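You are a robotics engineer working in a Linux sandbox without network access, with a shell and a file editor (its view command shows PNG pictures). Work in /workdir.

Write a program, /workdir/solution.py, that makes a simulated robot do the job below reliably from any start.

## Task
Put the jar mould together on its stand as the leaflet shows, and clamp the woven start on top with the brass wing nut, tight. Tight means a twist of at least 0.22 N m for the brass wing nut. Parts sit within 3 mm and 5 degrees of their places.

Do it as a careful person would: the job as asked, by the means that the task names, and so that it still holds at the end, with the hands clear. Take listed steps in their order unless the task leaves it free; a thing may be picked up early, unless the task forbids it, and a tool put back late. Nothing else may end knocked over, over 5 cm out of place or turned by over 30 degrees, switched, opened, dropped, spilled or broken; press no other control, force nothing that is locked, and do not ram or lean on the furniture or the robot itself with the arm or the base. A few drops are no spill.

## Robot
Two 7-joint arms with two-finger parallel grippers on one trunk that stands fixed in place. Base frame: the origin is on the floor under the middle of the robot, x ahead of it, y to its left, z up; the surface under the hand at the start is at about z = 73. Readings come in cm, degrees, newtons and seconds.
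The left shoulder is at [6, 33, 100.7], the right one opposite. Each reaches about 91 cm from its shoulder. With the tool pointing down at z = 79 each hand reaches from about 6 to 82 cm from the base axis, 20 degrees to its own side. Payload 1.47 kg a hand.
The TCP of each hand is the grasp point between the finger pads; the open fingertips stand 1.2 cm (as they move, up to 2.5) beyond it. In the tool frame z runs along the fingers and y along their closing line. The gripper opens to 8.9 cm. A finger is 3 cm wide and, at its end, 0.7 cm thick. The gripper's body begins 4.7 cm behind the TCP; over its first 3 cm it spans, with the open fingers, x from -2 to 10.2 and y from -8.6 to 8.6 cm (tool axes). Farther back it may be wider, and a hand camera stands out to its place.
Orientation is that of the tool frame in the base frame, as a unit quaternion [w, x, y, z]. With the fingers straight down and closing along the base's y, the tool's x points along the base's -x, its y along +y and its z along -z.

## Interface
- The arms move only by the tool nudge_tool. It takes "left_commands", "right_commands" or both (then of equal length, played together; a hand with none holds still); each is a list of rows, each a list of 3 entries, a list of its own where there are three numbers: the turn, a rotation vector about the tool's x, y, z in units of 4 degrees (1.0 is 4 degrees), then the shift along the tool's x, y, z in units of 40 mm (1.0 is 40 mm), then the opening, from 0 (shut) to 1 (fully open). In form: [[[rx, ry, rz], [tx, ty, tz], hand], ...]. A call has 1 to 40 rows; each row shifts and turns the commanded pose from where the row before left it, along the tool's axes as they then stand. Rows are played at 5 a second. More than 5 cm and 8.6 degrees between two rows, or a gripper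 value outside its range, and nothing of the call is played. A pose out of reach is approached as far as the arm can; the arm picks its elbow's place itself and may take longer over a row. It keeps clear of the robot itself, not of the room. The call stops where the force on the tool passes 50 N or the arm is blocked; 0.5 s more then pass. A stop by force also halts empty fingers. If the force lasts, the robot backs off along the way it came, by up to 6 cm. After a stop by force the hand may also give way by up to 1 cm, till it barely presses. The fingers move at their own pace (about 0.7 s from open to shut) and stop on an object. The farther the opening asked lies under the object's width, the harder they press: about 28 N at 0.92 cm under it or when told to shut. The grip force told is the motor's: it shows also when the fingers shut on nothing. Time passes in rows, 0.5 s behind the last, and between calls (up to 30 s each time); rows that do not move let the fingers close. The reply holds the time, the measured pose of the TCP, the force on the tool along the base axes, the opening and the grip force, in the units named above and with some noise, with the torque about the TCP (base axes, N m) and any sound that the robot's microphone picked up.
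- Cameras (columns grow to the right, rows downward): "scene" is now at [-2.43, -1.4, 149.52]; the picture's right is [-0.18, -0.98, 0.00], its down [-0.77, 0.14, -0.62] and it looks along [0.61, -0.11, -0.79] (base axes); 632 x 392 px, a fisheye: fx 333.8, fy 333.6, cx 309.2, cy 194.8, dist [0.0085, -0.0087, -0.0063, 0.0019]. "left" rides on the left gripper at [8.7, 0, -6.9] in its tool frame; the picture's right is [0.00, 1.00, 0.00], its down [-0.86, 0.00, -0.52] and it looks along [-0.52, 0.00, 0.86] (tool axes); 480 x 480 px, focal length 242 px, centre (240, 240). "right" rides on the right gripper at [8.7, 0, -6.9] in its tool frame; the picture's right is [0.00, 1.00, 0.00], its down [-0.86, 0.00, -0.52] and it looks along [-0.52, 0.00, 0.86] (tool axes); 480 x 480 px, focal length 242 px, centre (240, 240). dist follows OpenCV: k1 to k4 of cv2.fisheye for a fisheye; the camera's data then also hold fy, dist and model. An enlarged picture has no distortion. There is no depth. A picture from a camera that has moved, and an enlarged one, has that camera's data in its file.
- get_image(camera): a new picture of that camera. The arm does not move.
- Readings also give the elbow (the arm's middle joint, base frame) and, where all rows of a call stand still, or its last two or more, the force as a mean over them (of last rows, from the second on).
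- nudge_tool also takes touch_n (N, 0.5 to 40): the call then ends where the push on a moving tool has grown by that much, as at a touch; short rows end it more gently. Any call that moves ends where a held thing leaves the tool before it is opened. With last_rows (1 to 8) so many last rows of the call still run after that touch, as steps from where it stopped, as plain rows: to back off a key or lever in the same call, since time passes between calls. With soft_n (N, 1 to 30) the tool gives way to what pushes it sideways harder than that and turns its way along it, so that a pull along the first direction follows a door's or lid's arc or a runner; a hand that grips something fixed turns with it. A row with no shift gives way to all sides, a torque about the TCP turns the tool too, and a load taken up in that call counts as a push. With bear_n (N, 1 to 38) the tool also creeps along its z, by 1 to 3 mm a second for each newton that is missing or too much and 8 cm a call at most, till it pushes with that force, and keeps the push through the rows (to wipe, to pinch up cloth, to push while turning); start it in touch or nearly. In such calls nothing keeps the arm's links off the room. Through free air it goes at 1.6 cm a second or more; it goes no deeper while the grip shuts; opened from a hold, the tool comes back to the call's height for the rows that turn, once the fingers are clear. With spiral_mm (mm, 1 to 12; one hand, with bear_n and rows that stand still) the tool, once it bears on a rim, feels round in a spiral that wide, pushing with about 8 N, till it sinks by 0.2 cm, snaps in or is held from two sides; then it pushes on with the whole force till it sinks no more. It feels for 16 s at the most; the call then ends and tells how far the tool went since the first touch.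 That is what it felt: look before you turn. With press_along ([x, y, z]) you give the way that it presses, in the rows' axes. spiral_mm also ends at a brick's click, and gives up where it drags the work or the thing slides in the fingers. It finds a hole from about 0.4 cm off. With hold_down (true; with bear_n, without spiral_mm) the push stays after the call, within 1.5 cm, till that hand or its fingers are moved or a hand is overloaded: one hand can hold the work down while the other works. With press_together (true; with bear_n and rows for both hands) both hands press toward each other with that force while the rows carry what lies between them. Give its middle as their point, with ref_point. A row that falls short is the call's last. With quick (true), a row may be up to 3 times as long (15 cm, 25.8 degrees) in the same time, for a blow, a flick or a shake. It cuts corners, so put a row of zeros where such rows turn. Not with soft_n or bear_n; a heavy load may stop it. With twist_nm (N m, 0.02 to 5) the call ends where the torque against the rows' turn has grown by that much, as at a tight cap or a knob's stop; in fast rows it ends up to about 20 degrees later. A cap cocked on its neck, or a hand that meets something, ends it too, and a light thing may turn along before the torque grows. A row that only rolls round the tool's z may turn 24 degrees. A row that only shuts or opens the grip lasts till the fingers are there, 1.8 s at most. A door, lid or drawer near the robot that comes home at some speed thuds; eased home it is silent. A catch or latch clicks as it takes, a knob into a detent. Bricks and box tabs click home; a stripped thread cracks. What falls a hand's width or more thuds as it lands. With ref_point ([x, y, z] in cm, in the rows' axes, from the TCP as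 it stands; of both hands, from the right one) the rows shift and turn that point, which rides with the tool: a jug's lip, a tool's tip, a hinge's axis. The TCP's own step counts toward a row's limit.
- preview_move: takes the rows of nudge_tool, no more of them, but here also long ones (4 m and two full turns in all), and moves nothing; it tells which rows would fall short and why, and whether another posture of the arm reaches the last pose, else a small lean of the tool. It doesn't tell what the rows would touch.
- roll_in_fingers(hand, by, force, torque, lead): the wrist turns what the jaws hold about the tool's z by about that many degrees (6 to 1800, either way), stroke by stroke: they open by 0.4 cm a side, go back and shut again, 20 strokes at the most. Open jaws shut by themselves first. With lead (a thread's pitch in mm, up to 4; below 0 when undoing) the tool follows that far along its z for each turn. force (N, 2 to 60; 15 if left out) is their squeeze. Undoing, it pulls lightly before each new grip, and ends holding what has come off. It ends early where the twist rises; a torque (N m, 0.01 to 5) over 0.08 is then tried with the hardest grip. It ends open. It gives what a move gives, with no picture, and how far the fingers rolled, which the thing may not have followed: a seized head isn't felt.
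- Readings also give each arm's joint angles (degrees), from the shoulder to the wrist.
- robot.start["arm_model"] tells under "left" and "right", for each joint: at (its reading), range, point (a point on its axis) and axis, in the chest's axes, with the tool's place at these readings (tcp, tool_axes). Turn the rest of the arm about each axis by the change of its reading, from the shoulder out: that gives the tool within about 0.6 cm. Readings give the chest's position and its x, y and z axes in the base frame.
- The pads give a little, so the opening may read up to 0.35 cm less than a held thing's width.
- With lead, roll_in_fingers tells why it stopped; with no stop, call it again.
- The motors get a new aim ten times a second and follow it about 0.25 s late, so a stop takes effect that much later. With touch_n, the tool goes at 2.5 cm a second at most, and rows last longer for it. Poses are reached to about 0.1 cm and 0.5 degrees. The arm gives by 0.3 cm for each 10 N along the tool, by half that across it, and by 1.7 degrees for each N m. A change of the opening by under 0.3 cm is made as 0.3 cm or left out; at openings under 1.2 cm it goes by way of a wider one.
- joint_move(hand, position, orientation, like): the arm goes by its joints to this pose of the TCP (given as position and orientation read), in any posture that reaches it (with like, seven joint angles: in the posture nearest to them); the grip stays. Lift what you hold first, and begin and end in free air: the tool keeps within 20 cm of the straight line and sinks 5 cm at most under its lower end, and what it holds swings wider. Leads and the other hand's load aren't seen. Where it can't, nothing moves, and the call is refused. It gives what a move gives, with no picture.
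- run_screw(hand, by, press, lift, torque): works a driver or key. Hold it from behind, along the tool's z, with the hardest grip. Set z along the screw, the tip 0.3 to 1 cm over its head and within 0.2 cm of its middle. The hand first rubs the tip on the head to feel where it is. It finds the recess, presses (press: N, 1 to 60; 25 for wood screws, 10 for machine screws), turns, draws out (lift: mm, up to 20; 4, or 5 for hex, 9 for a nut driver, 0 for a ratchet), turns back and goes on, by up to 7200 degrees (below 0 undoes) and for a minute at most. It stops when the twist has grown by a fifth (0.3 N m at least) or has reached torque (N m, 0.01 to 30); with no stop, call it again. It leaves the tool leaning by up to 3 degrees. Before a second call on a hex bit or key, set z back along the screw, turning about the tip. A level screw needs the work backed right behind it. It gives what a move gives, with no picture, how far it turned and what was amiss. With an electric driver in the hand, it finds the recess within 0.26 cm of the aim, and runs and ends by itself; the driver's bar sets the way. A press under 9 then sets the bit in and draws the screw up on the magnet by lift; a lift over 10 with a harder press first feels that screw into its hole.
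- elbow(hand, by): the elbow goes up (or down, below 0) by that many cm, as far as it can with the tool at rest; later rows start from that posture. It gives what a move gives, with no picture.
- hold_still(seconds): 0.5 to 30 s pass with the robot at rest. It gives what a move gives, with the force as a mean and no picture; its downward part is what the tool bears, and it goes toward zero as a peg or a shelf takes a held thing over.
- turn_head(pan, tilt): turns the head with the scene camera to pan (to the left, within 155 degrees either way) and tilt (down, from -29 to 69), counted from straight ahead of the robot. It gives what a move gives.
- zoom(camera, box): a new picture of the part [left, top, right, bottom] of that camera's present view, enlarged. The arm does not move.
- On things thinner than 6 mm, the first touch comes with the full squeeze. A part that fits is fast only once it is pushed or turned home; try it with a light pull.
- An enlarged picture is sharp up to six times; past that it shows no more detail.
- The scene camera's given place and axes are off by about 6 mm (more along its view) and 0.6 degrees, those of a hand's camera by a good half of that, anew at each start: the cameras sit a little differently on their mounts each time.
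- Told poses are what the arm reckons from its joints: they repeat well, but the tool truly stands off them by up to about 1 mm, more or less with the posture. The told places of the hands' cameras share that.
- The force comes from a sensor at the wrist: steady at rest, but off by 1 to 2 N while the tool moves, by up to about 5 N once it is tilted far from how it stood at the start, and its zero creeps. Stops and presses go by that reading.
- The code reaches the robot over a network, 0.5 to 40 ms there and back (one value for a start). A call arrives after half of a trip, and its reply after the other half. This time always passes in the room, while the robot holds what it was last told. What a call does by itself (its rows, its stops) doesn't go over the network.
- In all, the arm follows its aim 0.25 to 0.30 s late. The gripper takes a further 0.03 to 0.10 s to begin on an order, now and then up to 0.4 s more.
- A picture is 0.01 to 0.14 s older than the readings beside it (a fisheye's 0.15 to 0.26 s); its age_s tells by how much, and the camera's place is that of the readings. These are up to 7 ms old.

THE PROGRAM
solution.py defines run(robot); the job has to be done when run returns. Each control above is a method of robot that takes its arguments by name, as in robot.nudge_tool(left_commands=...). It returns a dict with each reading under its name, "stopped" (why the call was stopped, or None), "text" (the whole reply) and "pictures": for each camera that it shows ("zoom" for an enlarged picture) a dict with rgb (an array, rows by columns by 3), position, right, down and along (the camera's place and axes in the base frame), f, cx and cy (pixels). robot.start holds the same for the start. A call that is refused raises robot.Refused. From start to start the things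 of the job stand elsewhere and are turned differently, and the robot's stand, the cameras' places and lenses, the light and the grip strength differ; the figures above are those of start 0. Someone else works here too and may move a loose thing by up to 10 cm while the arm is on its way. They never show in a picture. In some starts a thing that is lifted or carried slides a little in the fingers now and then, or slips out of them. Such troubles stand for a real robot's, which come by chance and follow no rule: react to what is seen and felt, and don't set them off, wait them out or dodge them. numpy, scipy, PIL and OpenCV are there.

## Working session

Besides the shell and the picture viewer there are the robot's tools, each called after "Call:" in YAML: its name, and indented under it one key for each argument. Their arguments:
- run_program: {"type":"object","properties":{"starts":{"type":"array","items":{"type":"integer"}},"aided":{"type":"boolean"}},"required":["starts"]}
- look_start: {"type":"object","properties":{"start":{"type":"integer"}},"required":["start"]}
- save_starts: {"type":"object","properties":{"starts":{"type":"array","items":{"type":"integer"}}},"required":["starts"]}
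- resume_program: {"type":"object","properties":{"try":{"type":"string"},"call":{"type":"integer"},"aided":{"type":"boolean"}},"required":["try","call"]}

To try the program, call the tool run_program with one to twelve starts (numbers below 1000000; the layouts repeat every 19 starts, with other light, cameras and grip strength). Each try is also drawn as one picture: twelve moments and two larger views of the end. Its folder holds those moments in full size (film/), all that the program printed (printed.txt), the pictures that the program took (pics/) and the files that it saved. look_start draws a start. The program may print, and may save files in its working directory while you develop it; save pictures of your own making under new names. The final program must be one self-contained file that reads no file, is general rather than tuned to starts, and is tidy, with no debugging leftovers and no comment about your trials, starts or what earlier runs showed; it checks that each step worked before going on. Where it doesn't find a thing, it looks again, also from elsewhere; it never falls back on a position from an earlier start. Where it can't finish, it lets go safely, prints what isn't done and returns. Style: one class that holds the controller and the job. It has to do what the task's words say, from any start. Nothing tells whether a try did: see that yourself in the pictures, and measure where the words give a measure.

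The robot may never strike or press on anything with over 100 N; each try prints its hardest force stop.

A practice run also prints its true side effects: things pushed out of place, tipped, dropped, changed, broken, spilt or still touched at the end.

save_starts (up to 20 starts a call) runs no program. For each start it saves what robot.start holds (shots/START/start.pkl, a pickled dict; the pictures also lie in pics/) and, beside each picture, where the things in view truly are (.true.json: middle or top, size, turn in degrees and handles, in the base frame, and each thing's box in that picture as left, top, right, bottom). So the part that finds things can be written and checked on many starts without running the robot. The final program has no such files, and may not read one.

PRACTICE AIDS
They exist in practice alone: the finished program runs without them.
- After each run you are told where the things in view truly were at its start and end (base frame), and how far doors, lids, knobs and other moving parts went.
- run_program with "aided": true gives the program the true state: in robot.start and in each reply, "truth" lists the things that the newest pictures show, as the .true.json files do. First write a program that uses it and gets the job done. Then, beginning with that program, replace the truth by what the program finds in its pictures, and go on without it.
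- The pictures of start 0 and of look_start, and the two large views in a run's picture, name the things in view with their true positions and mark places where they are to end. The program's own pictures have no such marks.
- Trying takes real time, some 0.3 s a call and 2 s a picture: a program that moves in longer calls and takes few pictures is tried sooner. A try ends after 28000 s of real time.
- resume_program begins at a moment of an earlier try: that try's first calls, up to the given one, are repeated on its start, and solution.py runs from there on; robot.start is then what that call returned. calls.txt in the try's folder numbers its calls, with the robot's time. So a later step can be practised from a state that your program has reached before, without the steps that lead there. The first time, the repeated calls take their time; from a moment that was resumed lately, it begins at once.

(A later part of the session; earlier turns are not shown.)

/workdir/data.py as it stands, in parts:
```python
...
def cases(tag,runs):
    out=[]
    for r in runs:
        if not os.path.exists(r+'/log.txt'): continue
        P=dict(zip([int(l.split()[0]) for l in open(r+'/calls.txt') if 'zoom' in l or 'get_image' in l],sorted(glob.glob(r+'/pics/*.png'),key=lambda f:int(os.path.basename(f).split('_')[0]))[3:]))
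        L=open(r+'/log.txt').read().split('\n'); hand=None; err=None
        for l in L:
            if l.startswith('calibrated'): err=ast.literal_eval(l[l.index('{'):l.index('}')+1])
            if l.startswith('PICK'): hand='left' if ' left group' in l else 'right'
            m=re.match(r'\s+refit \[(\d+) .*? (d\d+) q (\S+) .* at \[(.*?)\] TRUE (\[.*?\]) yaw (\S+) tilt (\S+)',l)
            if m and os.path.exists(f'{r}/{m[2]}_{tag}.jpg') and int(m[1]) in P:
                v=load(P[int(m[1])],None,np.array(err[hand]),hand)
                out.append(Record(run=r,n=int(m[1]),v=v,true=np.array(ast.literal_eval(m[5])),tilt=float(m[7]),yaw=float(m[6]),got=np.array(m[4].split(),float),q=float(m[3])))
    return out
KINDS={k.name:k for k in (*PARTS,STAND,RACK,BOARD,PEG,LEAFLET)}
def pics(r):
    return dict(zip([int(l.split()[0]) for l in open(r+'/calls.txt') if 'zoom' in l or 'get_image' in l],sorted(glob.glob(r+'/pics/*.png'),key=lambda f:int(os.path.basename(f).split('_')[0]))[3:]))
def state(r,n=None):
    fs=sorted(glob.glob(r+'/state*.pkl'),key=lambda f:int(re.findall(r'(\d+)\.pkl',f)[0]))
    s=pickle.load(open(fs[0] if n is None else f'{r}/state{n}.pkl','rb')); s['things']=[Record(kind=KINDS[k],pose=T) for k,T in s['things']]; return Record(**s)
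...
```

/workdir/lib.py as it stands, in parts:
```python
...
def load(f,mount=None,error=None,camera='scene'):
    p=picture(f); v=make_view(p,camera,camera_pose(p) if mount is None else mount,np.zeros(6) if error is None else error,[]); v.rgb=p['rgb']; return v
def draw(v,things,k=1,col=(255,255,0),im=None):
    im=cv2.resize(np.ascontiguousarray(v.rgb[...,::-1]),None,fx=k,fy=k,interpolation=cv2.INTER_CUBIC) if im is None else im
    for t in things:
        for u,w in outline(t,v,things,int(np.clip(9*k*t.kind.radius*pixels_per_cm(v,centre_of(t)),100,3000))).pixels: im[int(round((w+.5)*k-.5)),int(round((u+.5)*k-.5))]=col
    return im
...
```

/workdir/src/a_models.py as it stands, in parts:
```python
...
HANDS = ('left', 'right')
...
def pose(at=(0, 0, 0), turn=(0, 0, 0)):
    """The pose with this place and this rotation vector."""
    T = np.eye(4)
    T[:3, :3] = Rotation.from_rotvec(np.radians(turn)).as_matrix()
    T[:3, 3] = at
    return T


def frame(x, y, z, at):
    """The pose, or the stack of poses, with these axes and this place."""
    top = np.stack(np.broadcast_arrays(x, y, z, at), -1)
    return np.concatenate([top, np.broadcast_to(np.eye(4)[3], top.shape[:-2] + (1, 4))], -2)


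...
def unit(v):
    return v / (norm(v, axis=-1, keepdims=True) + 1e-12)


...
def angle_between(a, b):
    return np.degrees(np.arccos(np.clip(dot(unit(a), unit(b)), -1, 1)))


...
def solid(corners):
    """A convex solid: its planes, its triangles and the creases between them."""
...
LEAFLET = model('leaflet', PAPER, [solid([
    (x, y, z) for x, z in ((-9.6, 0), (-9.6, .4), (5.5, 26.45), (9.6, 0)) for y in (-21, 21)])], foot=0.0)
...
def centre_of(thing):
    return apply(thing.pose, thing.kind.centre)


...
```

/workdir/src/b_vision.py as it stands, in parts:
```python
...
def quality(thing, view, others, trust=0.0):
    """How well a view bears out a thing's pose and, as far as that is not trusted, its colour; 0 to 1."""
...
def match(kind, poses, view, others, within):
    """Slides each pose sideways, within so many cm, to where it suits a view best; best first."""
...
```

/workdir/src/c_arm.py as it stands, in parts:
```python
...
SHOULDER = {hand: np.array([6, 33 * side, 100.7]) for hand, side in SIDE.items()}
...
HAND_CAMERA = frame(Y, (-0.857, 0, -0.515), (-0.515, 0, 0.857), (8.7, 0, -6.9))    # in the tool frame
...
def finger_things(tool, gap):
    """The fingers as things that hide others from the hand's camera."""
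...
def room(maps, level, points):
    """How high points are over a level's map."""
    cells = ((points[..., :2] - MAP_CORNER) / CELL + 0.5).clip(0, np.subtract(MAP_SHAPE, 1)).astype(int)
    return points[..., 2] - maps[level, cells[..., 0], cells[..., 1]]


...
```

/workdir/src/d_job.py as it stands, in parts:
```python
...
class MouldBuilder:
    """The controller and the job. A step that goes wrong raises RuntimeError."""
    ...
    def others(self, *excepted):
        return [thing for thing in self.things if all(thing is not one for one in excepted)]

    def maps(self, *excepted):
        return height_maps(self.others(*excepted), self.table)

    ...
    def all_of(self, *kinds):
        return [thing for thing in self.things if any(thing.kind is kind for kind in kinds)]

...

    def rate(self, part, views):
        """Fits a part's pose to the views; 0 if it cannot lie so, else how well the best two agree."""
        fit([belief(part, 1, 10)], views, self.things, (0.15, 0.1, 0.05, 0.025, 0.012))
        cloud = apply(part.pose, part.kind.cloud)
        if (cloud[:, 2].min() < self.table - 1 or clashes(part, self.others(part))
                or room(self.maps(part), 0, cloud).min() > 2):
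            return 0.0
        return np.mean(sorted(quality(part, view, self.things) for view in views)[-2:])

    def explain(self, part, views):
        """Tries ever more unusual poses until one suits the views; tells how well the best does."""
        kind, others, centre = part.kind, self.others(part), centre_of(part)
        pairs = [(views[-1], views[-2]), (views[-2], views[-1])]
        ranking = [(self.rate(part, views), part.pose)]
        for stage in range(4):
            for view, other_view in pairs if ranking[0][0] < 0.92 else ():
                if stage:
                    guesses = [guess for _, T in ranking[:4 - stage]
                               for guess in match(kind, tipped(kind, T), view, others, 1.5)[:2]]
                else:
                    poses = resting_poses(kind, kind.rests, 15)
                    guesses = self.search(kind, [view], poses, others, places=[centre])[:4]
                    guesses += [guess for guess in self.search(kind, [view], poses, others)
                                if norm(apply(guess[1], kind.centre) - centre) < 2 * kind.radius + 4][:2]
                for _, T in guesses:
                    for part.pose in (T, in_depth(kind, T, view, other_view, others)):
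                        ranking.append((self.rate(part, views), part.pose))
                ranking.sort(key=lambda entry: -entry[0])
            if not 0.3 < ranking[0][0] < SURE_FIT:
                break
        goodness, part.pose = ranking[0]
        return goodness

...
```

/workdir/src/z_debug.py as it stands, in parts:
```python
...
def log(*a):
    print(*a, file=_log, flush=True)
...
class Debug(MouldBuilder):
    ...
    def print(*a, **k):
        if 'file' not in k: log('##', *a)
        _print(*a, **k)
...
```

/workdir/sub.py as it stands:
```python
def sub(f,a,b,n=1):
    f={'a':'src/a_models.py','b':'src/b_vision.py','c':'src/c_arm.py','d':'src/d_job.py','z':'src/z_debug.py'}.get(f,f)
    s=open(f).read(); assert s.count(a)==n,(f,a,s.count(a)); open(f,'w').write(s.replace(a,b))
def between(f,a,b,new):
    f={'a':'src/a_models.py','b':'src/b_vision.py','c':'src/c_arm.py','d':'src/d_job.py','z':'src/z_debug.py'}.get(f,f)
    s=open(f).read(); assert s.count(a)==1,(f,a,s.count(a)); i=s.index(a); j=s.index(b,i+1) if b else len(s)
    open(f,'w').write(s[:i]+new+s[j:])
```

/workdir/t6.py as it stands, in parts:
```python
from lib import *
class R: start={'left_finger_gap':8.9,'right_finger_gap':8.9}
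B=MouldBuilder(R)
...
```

```bash
cd /workdir && export OMP_NUM_THREADS=1 OPENBLAS_NUM_THREADS=1 && python3 - <<'E'
from sub import *
sub('d',"def rate(self, part, views):","def rate(self, part, views, maps):")
sub('d',"room(self.maps(part), 0, cloud).min() > 2","room(maps, 0, cloud).min() > 2")
sub('d',"self.rate(part, views)","self.rate(part, views, maps)",2)
sub('d',"kind, others, centre = part.kind, self.others(part), centre_of(part)\n","kind, others, maps, centre = part.kind, self.others(part), self.maps(part), centre_of(part)\n")
E
cat > t16.py <<'E'
from data import *
class R: start={'left_finger_gap':8.9,'right_finger_gap':8.9}
B=MouldBuilder.__new__(MouldBuilder)
def parse(s):
    m=re.match(r'\((.*?)\) (?:yaw(\S+)|z\((.*?)\) x\((.*?)\))',s); f=lambda t:np.array(t.split(','),float)
    if m[2]: return pose(f(m[1]),float(m[2])*Z)
    z=unit(f(m[3])); x=unit(f(m[4])-z*(f(m[4])@z)); return frame(x,np.cross(z,x),z,f(m[1]))
r=sys.argv[1]; want=set(map(int,sys.argv[2:])); P=pics(r); dumps=sorted(int(re.findall(r'(\d+)\.pkl',f)[0]) for f in glob.glob(r+'/state*.pkl')); ims=[]
for l in open(r+'/log.txt'):
    m=re.match(r' inspect \[(\d+) \S+ (.*?) (True|False) d\d+ (\[.*?\]) from (.*?) to (.*?) TRUE (.*)',l)
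    if not m or (want and int(m[1]) not in want): continue
    n=int(m[1]); s=state(r,max(d for d in dumps if d<=n)); kind=KINDS[m[2]]; T=parse(m[5])
    part=Record(kind=kind,pose=T); true=np.array(ast.literal_eval(m[7][:m[7].index(']')+1]))
    B.things=[t for t in s.things if not (t.kind is kind and (norm(centre_of(t)-centre_of(part))<1 or (norm(centre_of(t)-true)<2.5 and t.pose[2,2]>.9 and 'tilt 0' not in m[7])))]+[part]; B.table=s.table; B.area=solid(s.area)
    for t in B.all_of(LEAFLET): t.pose={'15':pose((75.47,-6.88,73),1.27*Z),'t2':pose((82.39,-5.48,73),-17*Z),'t4':pose((83.85,-17.6,73),-7.18*Z)}[r[-2:]]
    hand=min(HANDS,key=lambda h:norm(SHOULDER[h]-centre_of(part)))
    V=[load(P[k],None,s.errors[hand],hand) for k in sorted(k for k in P if k<=n)[-2:]]
    for v in V: v.fingers=finger_things(v.told@inv(HAND_CAMERA),8.9)
    t=time.time(); q=B.explain(part,V)
    print(n,kind.name[:4],'old',m[4],'new %.2f'%q,[round(float(quality(part,v,B.things)),2) for v in V],'%.0fs'%(time.time()-t),centre_of(part).round(1),'tilt %.0f'%angle_between(part.pose[:3,2],Z),'T',m[7],flush=True)
    ims.append(np.hstack([cv2.resize(draw(v,[part],1,(255,255,0)),(300,300)) for v in V]))
ims+=[ims[0]*0]*(len(ims)%2)
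cv2.imwrite('/tmp/i_%s.png'%r[-2:],np.vstack([np.hstack(ims[i:i+2]) for i in range(0,len(ims),2)]))
E
python3 t16.py runs/029_start15 365 395 463 573 618 652 706 712 866 887 917 937 > /tmp/a.txt & python3 t16.py runs/029_start4 > /tmp/b.txt; wait; cat /tmp/a.txt /tmp/b.txt
```

```text
365 wide old [0.53, 0.64] new 0.95 [0.91, 0.99] 12s [45.2 -5.8 83. ] tilt 17 T [45.0, -5.9, 83.0] yaw 154.0 tilt 17
395 wide old [0.42, 0.78] new 0.63 [0.69, 0.56] 15s [46.1 -4.4 81.5] tilt 90 T [45.0, -5.9, 83.0] yaw 154.0 tilt 17
463 wide old [0.45, 0.62] new 0.98 [0.99, 0.95] 11s [45.2 -5.8 83. ] tilt 17 T [45.0, -5.9, 83.0] yaw 154.0 tilt 17
573 wide old [0.46, 0.53] new 0.92 [0.9, 0.95] 16s [45.2 -5.8 83. ] tilt 17 T [45.0, -5.9, 83.0] yaw 154.0 tilt 17
618 wide old [0.68, 0.7] new 0.87 [0.9, 0.83] 11s [45.2 -6.  83.3] tilt 17 T [52.8, -4.8, 81.7] yaw 29.0 tilt 0
652 wide old [0.8, 0.98] new 0.51 [0.69, 0.32] 19s [52.6 -6.2 83.9] tilt 2 T [52.8, -4.8, 81.7] yaw 29.0 tilt 0
706 wove old [0.55, 0.54] new 0.73 [0.74, 0.73] 7s [ 35.  -28.7  74.3] tilt 23 T [34.8, -28.9, 74.3] yaw 142.0 tilt 24
712 wing old [0.66, 0.53] new 0.67 [0.81, 0.53] 15s [ 37.9 -36.3  75.1] tilt 1 T [37.7, -36.4, 75.0] yaw -59.0 tilt 0
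866 wide old [0.65, 0.58] new 0.72 [0.62, 0.83] 20s [ 60.  -15.9  75.1] tilt 91 T [60.0, -16.0, 74.8] yaw 126.0 tilt 93
887 wide old [0.52, 0.61] new 0.79 [0.77, 0.8] 18s [ 60.1 -15.9  75.1] tilt 90 T [60.0, -16.0, 74.8] yaw 126.0 tilt 93
917 wide old [0.94, 0.45] new 0.71 [0.88, 0.55] 18s [ 60.  -16.1  75.4] tilt 91 T [60.0, -16.0, 74.8] yaw 126.0 tilt 93
937 wide old [0.65, 0.55] new 0.76 [0.58, 0.93] 25s [ 60.1 -15.8  75.3] tilt 89 T [49.0, -11.3, 81.7] yaw -90.0 tilt 0
56 wing old [0.6, 0.95] new 0.79 [0.74, 0.84] 16s [ 42.9 -45.5  75. ] tilt 1 T [43.0, -45.5, 75.0] yaw -90.0 tilt 0
84 wide old [0.96, 0.98] new 0.97 [0.96, 0.98] 0s [ 64.  -11.   74.8] tilt 100 T [64.1, -11.0, 74.8] yaw -177.0 tilt 100
137 wide old [0.92, 0.92] new 0.42 [0.3, 0.55] 7s [47.5 29.2 75.5] tilt 96 T [47.0, 29.5, 74.8] yaw -63.0 tilt 92
158 wide old [0.92, 0.93] new 0.93 [0.92, 0.94] 0s [47.1 29.6 74.9] tilt 91 T [47.0, 29.5, 74.8] yaw -63.0 tilt 92
211 wide old [1.0, 1.0] new 1.00 [1.0, 0.99] 0s [ 73.1 -11.3  75.6] tilt 90 T [73.2, -11.2, 75.5] yaw 173.0 tilt 90
239 wide old [0.28, 0.56] new 0.93 [0.87, 0.99] 8s [66.6 19.2 76.2] tilt 102 T [66.6, 19.1, 76.1] yaw 0.0 tilt 101
245 wide old [0.99, 0.97] new 0.99 [1.0, 0.98] 11s [66.7 19.2 76.2] tilt 101 T [66.6, 19.1, 76.1] yaw 0.0 tilt 101
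266 wide old [1.0, 0.97] new 1.00 [1.0, 1.0] 0s [ 73.4 -11.3  75.2] tilt 90 T [73.4, -11.3, 75.1] yaw 172.0 tilt 90
285 wide old [0.95, 1.0] new 0.97 [0.95, 1.0] 0s [70.7  1.6 75. ] tilt 90 T [70.7, 1.6, 74.9] yaw -96.0 tilt 90
401 wide old [0.97, 0.93] new 0.95 [0.97, 0.93] 0s [44.1 19.8 75. ] tilt 90 T [44.0, 19.7, 74.9] yaw -22.0 tilt 90
529 wide old [0.96, 0.97] new 0.97 [0.97, 0.97] 0s [46.  -4.7 74.9] tilt 100 T [46.0, -4.7, 74.8] yaw -108.0 tilt 100
571 narr old [0.9, 0.9] new 0.89 [0.87, 0.91] 13s [59.  -7.5 74.9] tilt 100 T [58.9, -7.5, 74.8] yaw 1.0 tilt 100
674 narr old [0.92, 0.95] new 0.93 [0.92, 0.95] 0s [ 66.6 -29.2  74.6] tilt 90 T [66.7, -29.1, 74.5] yaw 57.0 tilt 90
754 core old [0.8, 0.86] new 0.84 [0.77, 0.91] 5s [ 40.8 -20.6  79. ] tilt 1 T [40.7, -20.6, 78.9] yaw 55.0 tilt 0
760 narr old [0.88, 0.92] new 0.89 [0.87, 0.91] 15s [ 41.3 -31.5  75. ] tilt 90 T [41.3, -31.5, 74.9] yaw 5.0 tilt 90
830 core old [0.9, 0.92] new 0.92 [0.92, 0.93] 0s [ 38.2 -18.   75.5] tilt 91 T [38.2, -18.0, 75.4] yaw -76.0 tilt 90
895 core old [0.89, 0.88] new 0.92 [0.93, 0.91] 4s [46.2 21.1 75.5] tilt 90 T [46.1, 21.0, 75.4] yaw 89.0 tilt 90
944 hoop old [0.97, 0.96] new 0.97 [0.96, 0.99] 0s [40.6 -1.7 73.9] tilt 1 T [40.5, -1.6, 73.8] yaw 66.0 tilt 0
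1010 wove old [0.65, 0.67] new 0.92 [0.92, 0.92] 2s [ 46.7 -31.5  73.7] tilt 10 T [46.8, -31.5, 73.6] yaw 134.0 tilt 9
1057 wing old [0.85, 0.93] new 0.93 [0.93, 0.92] 10s [ 47.9 -37.8  73.8] tilt 122 T [48.0, -37.8, 73.8] yaw -62.0 tilt 122
```

```bash
cd /workdir && ls && wc -l src/*.py && cat build.sh && cat src/a_models.py
```

```text
Q1.pkl
Q2.pkl
Q3.pkl
Q4.pkl
__pycache__
base.py
build.sh
cal0.npy
cal0.py
data.py
e1.py
e10.py
e11.py
e12.py
e13.py
e14.py
e15.py
e16.py
e17.py
e18.py
e19.py
e2.py
e20.py
e3.py
e4.py
e5.py
e6.py
e7.py
e8.py
e9.py
geo.py
lg.sh
lg2.sh
lib.py
mk.sh
mont.py
off.py
pics
rect.py
runs
sf1.py
sf2.py
sf3.py
sf4.py
sf5.py
sf6.py
shapefit.py
shots
solution.py
src
src_029
start0
sub.py
t1.py
t10.py
t11.py
t12.py
t13.py
t14.py
t15.py
t16.py
t2.py
t3.py
t4.py
t5.py
t6.py
t7.py
t8.py
t9.py
v
   281 src/a_models.py
   366 src/b_vision.py
   301 src/c_arm.py
   871 src/d_job.py
   120 src/z_debug.py
  1939 total
#!/bin/bash
cd /workdir
if [ "$1" = final ]; then cat src/[a-y]_*.py > solution.py; else cat src/[a-z]_*.py > solution.py; fi
python3 -m py_compile solution.py && wc -l solution.py
"""Puts the jar mould together on its stand and clamps the woven start with the wing nut.

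Every thing has a small 3-D model. It is found by matching the model's edges in pictures,
carried along a route that is checked against a height map, set down by touch and looked at
afterwards. Units are cm, degrees and newtons. A pose is a 4 x 4 matrix in the base frame.
"""
from contextlib import suppress
from types import SimpleNamespace as Record

import cv2
import numpy as np
from numpy.lib.stride_tricks import sliding_window_view
from numpy.linalg import inv, norm
from scipy.spatial import ConvexHull
from scipy.spatial.transform import Rotation

X, Y, Z = np.eye(3)
HANDS = ('left', 'right')
FULL_GAP = 8.9


# ---------------------------------------------------------------- poses

def pose(at=(0, 0, 0), turn=(0, 0, 0)):
    """The pose with this place and this rotation vector."""
    T = np.eye(4)
    T[:3, :3] = Rotation.from_rotvec(np.radians(turn)).as_matrix()
    T[:3, 3] = at
    return T


def frame(x, y, z, at):
    """The pose, or the stack of poses, with these axes and this place."""
    top = np.stack(np.broadcast_arrays(x, y, z, at), -1)
    return np.concatenate([top, np.broadcast_to(np.eye(4)[3], top.shape[:-2] + (1, 4))], -2)


def apply(T, points):
    points = np.asarray(points, float)
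    if points.ndim == 1:
        return T[..., :3, :3] @ points + T[..., :3, 3]
    return points @ np.swapaxes(T[..., :3, :3], -1, -2) + T[..., None, :3, 3]


def moved(T, shift):
    """The pose shifted along the base axes."""
    T = T.copy()
    T[..., :3, 3] += shift
    return T


def turned(T, turn, about):
    """The pose turned about a point, by a rotation vector in base axes."""
    return pose(about, turn) @ moved(T, -np.asarray(about))


def turn_between(A, B):
    return np.degrees(Rotation.from_matrix(B[:3, :3] @ A[:3, :3].T).as_rotvec())


def unit(v):
    return v / (norm(v, axis=-1, keepdims=True) + 1e-12)


def dot(a, b):
    return (a * b).sum(-1)


def angle_between(a, b):
    return np.degrees(np.arccos(np.clip(dot(unit(a), unit(b)), -1, 1)))


def heading(angle):
    return np.array([np.cos(np.radians(angle)), np.sin(np.radians(angle)), 0])


def with_up(up):
    """The smallest turn that makes this direction of a thing point upward."""
    return pose(turn=unit(np.cross(up, Z)) * angle_between(np.asarray(up, float), Z))


# ---------------------------------------------------------------- shapes

def solid(corners):
    """A convex solid: its planes, its triangles and the creases between them."""
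    corners = np.asarray(corners, float)
    hull = ConvexHull(corners)
    normals = hull.equations[:, :3]
    ends, one, other = map(np.array, zip(*[
        (np.delete(hull.simplices[i], k), normals[i], normals[j])
        for i, around in enumerate(hull.neighbors) for k, j in enumerate(around)
        if i < j and normals[i] @ normals[j] < 1 - 1e-7]))
    distinct = np.unique(hull.equations.round(4), axis=0, return_index=True)[1]
    return Record(corners=corners, planes=hull.equations[distinct], ends=corners[ends],
                  triangles=corners[hull.simplices], one=one, other=other)


def box(xs, ys, zs):
    return solid([(x, y, z) for x in xs for y in ys for z in zs])


def ring(radius, z, angles=np.arange(0, 360, 10)):
    return np.array([radius * heading(a) + z * Z for a in angles])


def lathe(*profile):
    return solid(np.vstack([ring(radius, z) for radius, z in profile]))


def loop(points):
    return np.stack([points, np.roll(points, -1, 0)], 1)


def inside(body, points, depth=0.0):
    return (points @ body.planes[:, :3].T + body.planes[:, 3] < -depth).all(-1)


def hides(body, points, eye, shrink):
    """Which points the solid, made a little smaller, hides from the eye."""
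    height = points @ body.planes[:, :3].T + body.planes[:, 3] + shrink
    slope = (eye - points) @ body.planes[:, :3].T + 1e-9
    crossing = -height / slope
    enters = np.where(slope < 0, crossing, 0).max(1).clip(0)
    return enters < np.where(slope > 0, crossing, 1).min(1).clip(None, 1)


def surface(bodies, spacing):
    """Points spread evenly over the solids."""
    triangles = np.vstack([body.triangles for body in bodies])
    areas = norm(np.cross(*np.swapaxes(triangles[:, 1:] - triangles[:, :1], 0, 1)), axis=1) / 2
    chance = np.random.default_rng(0)
    chosen = chance.choice(len(areas), int(8 * areas.sum() / spacing ** 2), p=areas / areas.sum())
    points = (triangles[chosen] * chance.dirichlet((1, 1, 1), len(chosen))[..., None]).sum(1)
    points = np.vstack([body.corners for body in bodies] + [points])
    return points[np.unique(np.round(points / spacing), axis=0, return_index=True)[1]]


def model(name, colour, solids, lines=(), blocks=(), **facts):
    """A kind of thing. Solids and lines have edges to be seen; blocks only take up room."""
    ends, one, other = [np.zeros((0, 2, 3))], [np.zeros((0, 3))], [np.zeros((0, 3))]
    for body in solids:
        open_crease = np.ones(len(body.ends), bool)
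        for neighbour in solids:
            if neighbour is not body:
                for side in (body.one - body.other, body.other - body.one):
                    open_crease &= ~inside(neighbour, body.ends.mean(1) + 0.03 * unit(side))
        ends.append(body.ends[open_crease])
        one.append(body.one[open_crease])
        other.append(body.other[open_crease])
    bodies = [*solids, *blocks]
    corners = np.vstack([body.corners for body in bodies])
    centre = (corners.min(0) + corners.max(0)) / 2
    radius = norm(corners - centre, axis=1).max()
    return Record(name=name, colour=colour, bodies=bodies, centre=centre, radius=radius,
                  ends=np.vstack(ends), one=np.vstack(one), other=np.vstack(other),
                  lines=np.vstack([ends[0], *lines]), corners=corners,
                  cloud=surface(bodies, radius / 7), skin=surface(solids or blocks, radius / 7),
                  **{'rests': [Z], 'lying': (), 'symmetry': 1, 'fill': 0.4, 'clarity': 1.0,
                     'weight': 0.1, **facts})


def pinch(closing, width, points, play=0.5, squeeze=0.92, cost=0.0, all_needed=False):
    """A way to hold a part: the jaws close along an axis on these points, or on many of them."""
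    return Record(closing=closing, width=width, points=np.array(points), squeeze=squeeze, cost=cost,
                  gap=min(width + 2 * play, FULL_GAP), all_needed=all_needed)


def patch(one, other, count=7):
    """Points that fill the box between two corners."""
    shares = np.array(np.meshgrid(*[np.linspace(0, 1, count)] * 3)).reshape(3, -1).T
    return np.unique(one + shares * np.subtract(other, one), axis=0)


def stave(name, colour, half, **facts):
    """A sector of the jar. Its origin is where the tenon meets the foot; x points outward."""
    sin, cos = heading(half)[[1, 0]]

    def wedge(profile):
        corners = []
        for radius, z in profile:
            span = half - np.degrees(0.05 / radius)
            corners += [*ring(radius, z, np.linspace(-span, span, 11))]
            corners += [(2.45, side * (2.45 * sin - 0.05) / cos, z) for side in (-1, 1)]
        return solid(np.array(corners) - 3.8 * X)

    def across(radius, low, high, cost):
        x = radius * cos - 3.8
        return pinch(Y, 2 * (radius * sin - 0.05 * cos), patch((x, 0, low), (x, 0, high)), cost=cost)

    belly = zip((5.15, 5.68, 6.035, 6.22, 6.21, 6.0, 5.615, 5.1, 4.5), np.arange(9) * 1.25)
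    return model(
        name, colour,
        [wedge(belly), wedge([(3.8, 10), (3.8, 11.75)]), box((-.48, .48), (-.48, .48), (-1.3, 0))],
        rests=[Z, X, -X, heading(160), heading(200), heading(90 - half), heading(half - 90)],
        lying=[X],
        pinches=[pinch(X, 1.36, patch((-.68, -.6, 10.1), (-.68, .6, 11.7)), play=0.4),
                 across(3.8, 10.1, 11.7, cost=0.8),
                 pinch(X, 3.77, patch((.54, -.4, 3.6), (.54, .4, 5.2)), cost=1.0),
                 across(6.22, 3.6, 5.2, cost=0.8)], **facts)


def nut_wing(side):
    outline = ((.8, .3), (1.68, .55), (2.45, 1.62), (2.17, 2.31), (1.33, 2.1), (.8, 1.13))
    return solid([(side * x, y, z) for x, z in outline for y in (-.19, .19)])


# Colours are ranges of log(red / green) and log(green / blue), counted from those of the table.
WOOD = (0.3, 0.5), (0.08, 0.35)
REDWOOD = (0.5, 1.0), (0, 0.28)
BRASS = (0.15, 0.8), (0.47, 3)
PAPER = (0.15, 0.35), (-0.25, -0.05)
SOCKET_RADIUS = 3.8
STAND_HEIGHT = 3.45

STAND = model(
    'stand', REDWOOD,
    [lathe((5.94, -3), (5.94, 0)), lathe((.375, 0), (.375, 13), (.27, 13.3))],
    lines=[loop(apply(pose(turn=a * Z), ring(.74, .01, (45, 135, 225, 315)) + SOCKET_RADIUS * X))
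           for a in range(30, 360, 60)],
    blocks=[lathe((7.7, -STAND_HEIGHT), (7.7, -3))], symmetry=6, foot=STAND_HEIGHT)
RACK = model('rack', WOOD, [box((-3.2, 3.2), (-13.5, 13.5), (-1.7, 0)),
                            box((-3.5, 3.5), (-14.7, 14.7), (-2, -1.7))], symmetry=2, foot=2.0)
BOARD = model('board', WOOD, [box((-2.5, 2.5), (-7.5, 7.5), (0, .75))], symmetry=2, foot=0.0)
PEG = model('peg', WOOD, [lathe((1, -1.45), (1, -.05)), lathe((.4, -.05), (.4, 1))])
LEAFLET = model('leaflet', PAPER, [solid([
    (x, y, z) for x, z in ((-9.6, 0), (-9.6, .4), (5.5, 26.45), (9.6, 0)) for y in (-21, 21)])], foot=0.0)

# For a part, foot is the height of its origin over the table where it is laid out, and way lists
# the offsets (outward, upward) from its place by which it comes in. The fingers need room for it
# down to the height slack. Below the height caught it is guided, and slides home when let go.
WIDE = stave('wide stave', WOOD, 39, weight=1.2, foot=2.0, way=[(0, 2.9)], slack=0.4, caught=0.9)
NARROW = stave('narrow stave', REDWOOD, 21, weight=0.65, foot=2.0, way=[(4.6, 2.9), (0.1, 2.0)],
               slack=0.9, caught=1.1)
CORE = model(
    'core', WOOD,
    [lathe((1.9, 0), (2.35, 1.5), (2.35, 9.65)), lathe((1.2, 9.65), (1.2, 11.85))],
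    lines=[loop(ring(.46, 11.86))], rests=[Z, X], lying=[X], symmetry=24,
    pinches=[pinch(Y, 2.35, patch((0, 0, 9.9), (0, 0, 11.8)), play=0.6),
             pinch(Y, 4.7, patch((0, 0, 4.5), (0, 0, 7)), play=0.7, cost=1.0)],
    weight=1.2, foot=0.0, way=[(0, 14.9)], slack=2.6, caught=6.0)
HOOP = model(
    'hoop', BRASS, [],
    lines=[loop(ring(radius, z)) for radius in (3.86, 4.15) for z in (0, 1.6)],
    blocks=[solid(np.vstack([ring(radius, z, (a, a + 10, a + 20))
                             for radius in (3.9, 4.15) for z in (0, 1.6)]))
            for a in range(0, 360, 20)],
    rests=[Z, X], symmetry=24,
    pinches=[pinch(Y, 8.27, patch((0, 0, .2), (0, 0, 1.5)), squeeze=0.6),
             pinch(Y, 0.55, patch((-.3, 3.87, .2), (.3, 3.87, 1.5)), play=0.6, cost=2.0)],
    foot=0.0, way=[(0, 5.0)], slack=0.7, caught=1.1)
DISC = model(
    'woven start', None, [lathe((2.62, 0), (2.79, .1), (2.82, .2), (2.79, .3), (2.62, .4))],
    symmetry=24, fill=0.85, clarity=0.78,
    pinches=[pinch(Y, 5.65, patch((0, 0, 0), (0, 0, .3)), squeeze=0.35)],
    foot=2.2, way=[(0, 6.6)], slack=0.7, caught=0.9)
NUT = model(
    'wing nut', BRASS, [lathe((.94, 0), (.94, 1.14)), nut_wing(1), nut_wing(-1)],
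    lines=[loop(ring(.42, z)) for z in (-.01, 1.15)],
    rests=[Z, Y, heading(72), heading(108), unit(Y - 0.5 * Z), unit(0.3 * Y - Z)],
    lying=[heading(72)], symmetry=2,
    pinches=[pinch(Y, 0.4, patch((-1.3, 0, 1.4), (1.3, 0, 2.0)), play=0.7),
             *(pinch(heading(a), 4.9 * heading(a)[0] + .3 * abs(heading(a)[1]),
                     [(-2.45, 0, 1.62), (2.45, 0, 1.62)], squeeze=0.4, cost=0.5, all_needed=True)
               for a in (0, -9, 9, -18, 18))],
    foot=0.75, way=[(0, 3.0)], slack=0.0, caught=0.17)


def centre_of(thing):
    return apply(thing.pose, thing.kind.centre)


def resting_poses(kind, ups, step):
    """Every distinct way for a kind to rest at the origin with one of these directions up."""
    poses = []
    for up in ups:
        T = with_up(up)
        T[2, 3] = -apply(T, kind.corners[kind.corners[:, 2] >= 0])[:, 2].min()
        span = 360 / kind.symmetry if abs(up[2]) > 0.999 else 360
        poses += [pose(turn=a * Z) @ T for a in np.arange(0, span - step / 2 if span > 20 else 1, step)]
    return poses
```

```bash
cd /workdir && cat src/b_vision.py
```

```text
# ---------------------------------------------------------------- pictures

# Brightness and two differences of colour; the colours count more, so that shadows count less.
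CHANNELS = np.array([[.33, .33, .33], [1, -1, 0], [0, .7, -.7]], np.float32)


def make_view(picture, camera, mount, error, fingers):
    """A picture made ready for matching. error is the camera's correction in its mount's axes."""
    rgb = picture['rgb'].astype(np.float32)
    logs = np.log(cv2.GaussianBlur(rgb, (0, 0), 1.5) + 6)
    tint = logs[..., :2] - logs[..., 1:]
    green = (tint[..., 0] < -0.08) & (tint[..., 1] > -0.05)
    table = np.median(tint[green], axis=0) if green.mean() > 0.01 else np.array([-0.25, 0.12])
    return Record(image=cv2.GaussianBlur(np.sqrt(rgb) @ CHANNELS.T, (0, 0), 0.8), tint=tint - table,
                  told=camera_pose(picture), f=picture['f'], size=np.array(rgb.shape[1::-1]),
                  middle=np.array([picture['cx'], picture['cy']]), camera=camera, mount=mount,
                  error=error, nudge=np.zeros(6), fingers=fingers, likeness={})


def camera_pose(picture):
    return frame(*(np.array(picture[key], float) for key in ('right', 'down', 'along', 'position')))


def eye_of(view):
    error = view.error + view.nudge
    return view.mount @ pose(error[:3], error[3:]) @ inv(view.mount) @ view.told


def project(view, points):
    local = apply(inv(eye_of(view)), points)
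    return view.middle + view.f * local[..., :2] / np.maximum(local[..., 2:], 0.5)


def ray_point(view, pixels, z):
    """Where the rays through pixels are at the height z."""
    eye = eye_of(view)
    rays = (pixels - view.middle) / view.f @ eye[:3, :2].T + eye[:3, 2]
    return eye[:3, 3] + rays * (z - eye[2, 3]) / np.minimum(rays[..., 2:], -0.05)


def pixels_per_cm(view, point):
    return view.f / max(apply(inv(eye_of(view)), point)[2], 1)


def in_picture(view, pixels):
    return ((pixels > 3) & (pixels < view.size - 4)).all(-1)


def most_central(views, point):
    return min(views, key=lambda view: norm(project(view, point) / view.size - 0.5))


def sample(image, pixels):
    return cv2.remap(image, pixels.astype(np.float32), None, cv2.INTER_LINEAR,
                     borderMode=cv2.BORDER_REPLICATE)


def likeness(kind, view, point):
    """How like a kind each pixel looks, from 0 to 1: by its colour or, if it has none, its stripes."""
    if kind.name not in view.likeness:
        if kind.colour is None:
            window = np.ones((int(0.8 * pixels_per_cm(view, point)) | 1,) * 2)
            light, dark = (cv2.morphologyEx(view.image[..., 0], operation, window)
                           for operation in (cv2.MORPH_CLOSE, cv2.MORPH_OPEN))
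            amount = (7.5 - 10 * dark / (light + 1)).clip(0, 1)
        else:
            off = (view.tint - view.tint.clip(*np.transpose(kind.colour))) / 0.05
            amount = np.exp(-0.5 * dot(off, off))
        view.likeness[kind.name] = amount.astype(np.float32)
    return view.likeness[kind.name]


def shows_table(view, points):
    """At which points a view shows the bare table."""
    pixels = project(view, points)
    return in_picture(view, pixels) & (abs(sample(view.tint, pixels)).max(-1) < 0.12)


def in_sight(thing, points, eye, others):
    """Which of these points of a thing none of the others hides from the eye."""
    seen = np.ones(len(points), bool)
    line = centre_of(thing) - eye
    for other in others:
        aside = centre_of(other) - eye
        aside -= line * np.clip(aside @ line / (line @ line), 0, 1)
        if other is not thing and norm(aside) < other.kind.radius + thing.kind.radius:
            local = apply(inv(other.pose), np.vstack([eye, points]))
            for body in other.kind.bodies:
                seen &= ~hides(body, local[1:], local[0], other.kind.radius / 60)
    return seen


def facing(kind, points, eye):
    """Which of these points the thing itself does not hide, all in its own frame."""
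    return ~np.any([hides(body, points, eye, 0.02) for body in kind.bodies], axis=0)


def outline(thing, view, others, count):
    """About so many points on the edges that a thing shows in a view."""
    kind, eye = thing.kind, eye_of(view)[:3, 3]
    local = apply(inv(thing.pose), eye)
    sight = local - kind.ends[:, 0]
    one, other = dot(kind.one, sight) > 0, dot(kind.other, sight) > 0
    rims, creases = kind.ends[one != other], kind.ends[one & other & (dot(kind.one, kind.other) < .8)]
    ends = np.vstack([creases, rims, kind.lines])
    along = ends[:, 1] - ends[:, 0]
    total = np.cumsum(norm(along, axis=1))
    marks = (np.arange(count) + 0.5) * total[-1] / count
    which = np.searchsorted(total, marks)
    points = ends[which, 1] - unit(along[which]) * (total[which] - marks)[:, None]
    shown = facing(kind, points, local)
    points, which = apply(thing.pose, points[shown]), which[shown]
    planes = unit(np.cross(along[which] @ thing.pose[:3, :3].T, points - eye))
    pixels, beside = project(view, np.array([points, points + 0.01 * planes]))
    ahead = unit(project(view, points + 0.01 * along[which] @ thing.pose[:3, :3].T) - pixels)
    normals = ahead[:, ::-1] * (1, -1)
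    seen = in_picture(view, pixels) & in_sight(thing, points, eye, others + view.fingers)
    return Record(points=points[seen], pixels=pixels[seen], normals=normals[seen],
                  planes=(planes * 0.01 / (dot(beside - pixels, normals)[:, None] + 1e-9))[seen],
                  weights=np.where(which[seen] < len(creases), 0.4, 1.0), share=seen.mean())


def skin_pixels(thing, view, others):
    """Pixels on the surface that a thing shows in a view."""
    kind, eye = thing.kind, eye_of(view)[:3, 3]
    points = kind.skin[::len(kind.skin) // 120 + 1]
    points = apply(thing.pose, points[facing(kind, points, apply(inv(thing.pose), eye))])
    pixels = project(view, points)
    return pixels[in_picture(view, pixels) & in_sight(thing, points, eye, others + view.fingers)]


def edge_offsets(view, edges, reach):
    """How many pixels across each edge point the picture has an edge, and where it has one."""
    steps = np.arange(-reach - 1.5, reach + 1.6, 0.5)
    across = edges.pixels[:, None] + steps[:, None] * edges.normals[:, None]
    tangents = edges.normals[:, None, ::-1] * (1, -1)
    profiles = sum(sample(view.image, across + side * tangents) for side in (-1.5, 0, 1.5)) / 3
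    slopes = norm(profiles[:, 2:] - profiles[:, :-2], axis=2)
    before, here, after, steps = slopes[:, :-2], slopes[:, 1:-1], slopes[:, 2:], steps[2:-2]
    peaks = (here >= before) & (here > after) & (here > 0.14)
    best = (peaks * np.minimum(here, 0.8) * np.exp(-(steps / reach) ** 2)).argmax(1)
    chosen = np.arange(len(best)), best
    bend = (before - 2 * here + after)[chosen] - 1e-9
    return steps[best] + 0.25 * (before - after)[chosen] / bend, peaks[chosen]


def quality(thing, view, others, trust=0.0):
    """How well a view bears out a thing's pose and, as far as that is not trusted, its colour; 0 to 1."""
    edges, skin = outline(thing, view, others, 240), skin_pixels(thing, view, others)
    if len(edges.pixels) < 12 or len(skin) < 4:
        return 0.0
    near = max(1.2, thing.kind.radius * pixels_per_cm(view, centre_of(thing)) / 70)
    offsets, found = edge_offsets(view, edges, 2 * near)
    support = np.average(found & (abs(offsets) < near), weights=edges.weights)
    colour = sample(likeness(thing.kind, view, centre_of(thing)), skin[None]).mean()
    return np.prod(np.minimum(1, [support / thing.kind.clarity, trust + colour / thing.kind.fill,
                                  edges.share / 0.4]))


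def belief(thing, shift, turn, axes=np.eye(4)):
    """That a thing is where it is thought to be, give or take so much along and about these axes."""
    spread = np.concatenate([np.broadcast_to(shift, 3), np.broadcast_to(turn, 3)])
    both = np.kron(np.eye(2), axes[:3, :3])
    return Record(thing=thing, pose=thing.pose, firmness=both @ np.diag(spread ** -2.0) @ both.T)


def fit(beliefs, views, others, shares=(0.1, 0.05, 0.025, 0.012), wobble=0.001, cameras=()):
    """Moves things onto the edges in the views, looking less far for an edge in each round.

    Each view's own camera may shift and turn by about wobble, and the named cameras' errors are
    worked out as well.
    """
    corrections = [view.nudge for view in views]
    corrections += [next(v.error for v in views if v.camera == camera) for camera in cameras]
    spreads = [wobble] * len(views) + [0.6] * len(cameras)
    count = len(beliefs) + len(corrections)
    slots = [slice(6 * i, 6 * i + 6) for i in range(count)]
    for share in shares:
        rows, offsets, widths = [np.zeros((0, 6 * count))], [[]], [[]]
        for view in views:
            for slot, thing in zip(slots, (b.thing for b in beliefs)):
                size = thing.kind.radius * pixels_per_cm(view, centre_of(thing))
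                edges = outline(thing, view, others, int(np.clip(3 * size, 60, 400)))
                if len(edges.pixels) < 6:
                    continue
                reach = np.clip(share * size, 1.5 + 25 * share, 2 + 160 * share)
                offset, found = edge_offsets(view, edges, reach)
                points, planes = edges.points[found], edges.planes[found]
                planes = planes / dot(planes, planes)[:, None]
                row = np.zeros((len(points), 6 * count))
                row[:, slot] = np.c_[planes, np.radians(np.cross(points - centre_of(thing), planes))]
                axes, lever = view.mount[:3, :3], points - view.mount[:3, 3]
                for other, correction in zip(slots[len(beliefs):], corrections):
                    if correction is view.nudge or correction is view.error:
                        row[:, other] = -np.c_[planes @ axes, np.radians(np.cross(lever, planes)) @ axes]
                rows.append(row)
                offsets.append(offset[found])
                widths.append(np.full(len(points), reach / 3))
        rows, offsets, widths = map(np.concatenate, (rows, offsets, widths))
        firmness, drift = np.zeros((6 * count, 6 * count)), np.zeros(6 * count)
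        for slot, b in zip(slots, beliefs):
            firmness[slot, slot] = b.firmness
            drift[slot] = np.r_[centre_of(b.thing) - apply(b.pose, b.thing.kind.centre),
                                turn_between(b.pose, b.thing.pose)]
        for slot, correction, spread in zip(slots[len(beliefs):], corrections, spreads):
            firmness[slot, slot], drift[slot] = np.eye(6) / spread ** 2, correction
        step = np.zeros(6 * count)
        for _ in range(5):
            weights = 0.25 / (widths ** 2 + (offsets - rows @ step) ** 2)
            step = np.linalg.solve(rows.T @ (rows * weights[:, None]) + firmness,
                                   rows.T @ (weights * offsets) - firmness @ drift)
        for slot, thing in zip(slots, (b.thing for b in beliefs)):
            thing.pose = moved(turned(thing.pose, step[slot][3:], centre_of(thing)), step[slot][:3])
        for slot, correction in zip(slots[len(beliefs):], corrections):
            correction += step[slot]


def edge_maps(view, middle, half, scale):
    """Around a pixel, at a reduced scale: how clear an edge runs in each of eight directions."""
    steps = np.arange(-half, half + 1) / scale
    pixels = middle + np.stack(np.meshgrid(steps, steps), -1)
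    image = sample(cv2.GaussianBlur(view.image, (0, 0), 0.45 / scale), pixels)
    down, right = np.gradient(image, axis=(0, 1))
    total = dot(down, down) + dot(right, right) + 0.18 ** 2
    maps = []
    for cos, sin, _ in map(heading, np.arange(8) * 22.5):
        slope = cos * right + sin * down
        clear = (dot(slope, slope) / total).astype(np.float32) ** 3
        maps.append(cv2.GaussianBlur(cv2.dilate(clear, np.ones((2, 2))), (0, 0), 1.0))
    return np.array(maps) - 0.7 * np.mean(maps, axis=0), pixels


def map_windows(maps, pixels, layers, reach):
    """For points given from the maps' middle, the maps' values at every shift within reach."""
    windows = sliding_window_view(maps, (2 * reach + 1,) * 2, axis=(1, 2))
    u, v = np.clip(np.round(pixels + maps.shape[1] // 2 - reach), 0, windows.shape[1] - 1).astype(int).T
    return windows[layers, v, u]


def directions(normals):
    return np.round(np.degrees(np.arctan2(normals[:, 1], normals[:, 0])) / 22.5).astype(int) % 8


def match(kind, poses, view, others, within):
    """Slides each pose sideways, within so many cm, to where it suits a view best; best first."""
    centre = np.mean([apply(T, kind.centre) for T in poses], axis=0)
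    middle, per_cm = project(view, centre), pixels_per_cm(view, centre)
    scale = min(1.0, 36 / (kind.radius * per_cm))
    reach = int(within * per_cm * scale) + 1
    maps, pixels = edge_maps(view, middle, reach + int(1.5 * kind.radius * per_cm * scale), scale)
    colour = sample(likeness(kind, view, centre), pixels)[None]
    matches = []
    for T in poses:
        thing = Record(kind=kind, pose=T)
        edges, skin = outline(thing, view, others, 110), skin_pixels(thing, view, others)
        if len(edges.pixels) < 10 or len(skin) < 4:
            continue
        scores = map_windows(maps, (edges.pixels - middle) * scale, directions(edges.normals), reach)
        scores = np.tensordot(edges.weights, scores, 1) / (edges.weights.sum() + 8)
        scores += 2 * kind.fill ** 2 * map_windows(colour, (skin - middle) * scale, 0, reach).mean(0)
        shift = (np.array(np.unravel_index(scores.argmax(), scores.shape))[::-1] - reach) / scale
        old = centre_of(thing)
        new = ray_point(view, project(view, old) + shift, old[2])
        matches.append((scores.max(), moved(T, new - old)))
    return sorted(matches, key=lambda m: -m[0])


def line_up(view, things):
    """Turns a view's camera until the things' edges fall on the picture's, all at once."""
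    edges = [outline(thing, view, things, 120) for thing in things]
    pixels, normals = (np.vstack([getattr(e, key) for e in edges]) for key in ('pixels', 'normals'))
    scale, reach = min(1, 240 / view.f), 24
    maps, _ = edge_maps(view, view.size / 2, reach + int(view.size.max() * scale / 2), scale)
    scores = map_windows(maps, (pixels - view.size / 2) * scale, directions(normals), reach).sum(0)
    down, right = (np.array(np.unravel_index(scores.argmax(), scores.shape)) - reach) / scale
    view.nudge[3:] += np.degrees([down / view.f, -right / view.f, 0])


def coloured_spots(kind, view, others, area, count):
    """The pixels over an area around which a view shows most of a kind's colour, unexplained."""
    table = area.corners[:, 2].mean()
    middle = ray_point(view, view.size / 2, table + 2)
    amount = likeness(kind, view, middle).copy()
    for other in [other for other in others if looks_alike(kind, other.kind)] + view.fingers:
        for body in other.kind.bodies:
            pixels = project(view, apply(other.pose, body.corners)).clip(-3000, 3000)
            hull = cv2.convexHull(pixels.round().astype(np.int32))
            cv2.polylines(cv2.fillConvexPoly(amount, hull, 0), [hull], True, 0, 7)
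    amount = cv2.resize(amount, None, fx=.25, fy=.25, interpolation=cv2.INTER_AREA)
    pixels = 4 * np.stack(np.indices(amount.shape)[::-1], -1) + 1.5
    amount *= inside(area, ray_point(view, pixels, table))
    size = kind.radius * pixels_per_cm(view, middle)
    amount, spots = cv2.GaussianBlur(amount, (0, 0), size / 7), []
    for _ in range(count):
        _, most, _, (column, row) = cv2.minMaxLoc(amount)
        if most < 0.03:
            break
        spots.append(pixels[row, column])
        cv2.circle(amount, (column, row), int(size / 4) + 1, 0, -1)
    return spots


def looks_alike(kind, other):
    return (other is LEAFLET or other.colour is kind.colour
            or {kind.colour, other.colour} == {WOOD, REDWOOD})


def bare_table(views, table):
    """A grid of places on the table, and which of them the views show bare."""
    places = np.moveaxis(np.mgrid[10:110, -90:90, table:table + 0.5][..., 0], 0, -1)
    bare = np.any([shows_table(view, places) for view in views], axis=0).astype(np.uint8)
    _, patches = cv2.connectedComponents(cv2.morphologyEx(bare, cv2.MORPH_OPEN, np.ones((3, 3))))
    return places, patches == np.bincount(patches[bare > 0], minlength=2)[1:].argmax() + 1


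def clashes(thing, others):
    """Whether a thing would be in the same place as one of the others."""
    centre, kind = centre_of(thing), thing.kind
    sunk = np.zeros(len(kind.cloud), bool)
    for other in others:
        if other.kind.colour is kind.colour and norm(centre_of(other) - centre) < 1.2:
            return True
        if norm(centre_of(other) - centre) < other.kind.radius + kind.radius:
            points = apply(inv(other.pose) @ thing.pose, kind.cloud)
            sunk |= np.any([inside(body, points, 0.7) for body in other.kind.bodies], axis=0)
    return sunk.mean() > 0.15


def sightings(kind, view, others, places, poses, within, tries=4):
    """Fits of a kind near these places (on what it would rest), each with its quality; best first."""
    matches = []
    for place in places:
        around = [moved(T, place - apply(T, kind.centre) * (1, 1, 0)) for T in poses]
        matches += match(kind, around, view, others, within)[:tries]
    found = []
    for _, T in sorted(matches, key=lambda m: -m[0])[:3 * tries]:
        thing = Record(kind=kind, pose=T)
        fit([belief(thing, (2, 2, 0.6), (4, 4, 10))], [view], others)
        if not clashes(thing, others):
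            found.append((quality(thing, view, others), thing.pose))
    return sorted(found, key=lambda f: -f[0])


def landing(view, pixel, maps, height):
    """Where the ray through a pixel first comes within a height of whatever stands there."""
    ray = np.linspace(ray_point(view, pixel, maps.min() + 22), ray_point(view, pixel, maps.min()), 200)
    return ray[np.argmax(room(maps, 0, ray) < height)]


def in_depth(kind, T, view, other_view, others):
    """Slides a pose along one view's line of sight to where it suits another view."""
    centre = apply(T, kind.centre)
    ray = unit(centre - eye_of(view)[:3, 3])
    for _, slid in match(kind, [T], other_view, others, 5):
        point = apply(slid, kind.centre)
        other_ray = unit(point - eye_of(other_view)[:3, 3])
        across = ray - other_ray * (ray @ other_ray)
        return moved(T, ray * ((point - centre) @ across) / (across @ across + 0.01))
    return T


def tipped(kind, T):
    """The pose tipped about its middle in many directions, by less and by more."""
    turns = unit(patch((-1, -1, -1), (1, 1, 1), 3))
    return [turned(T, angle * turn, apply(T, kind.centre)) for angle in (11, 24) for turn in turns]
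```

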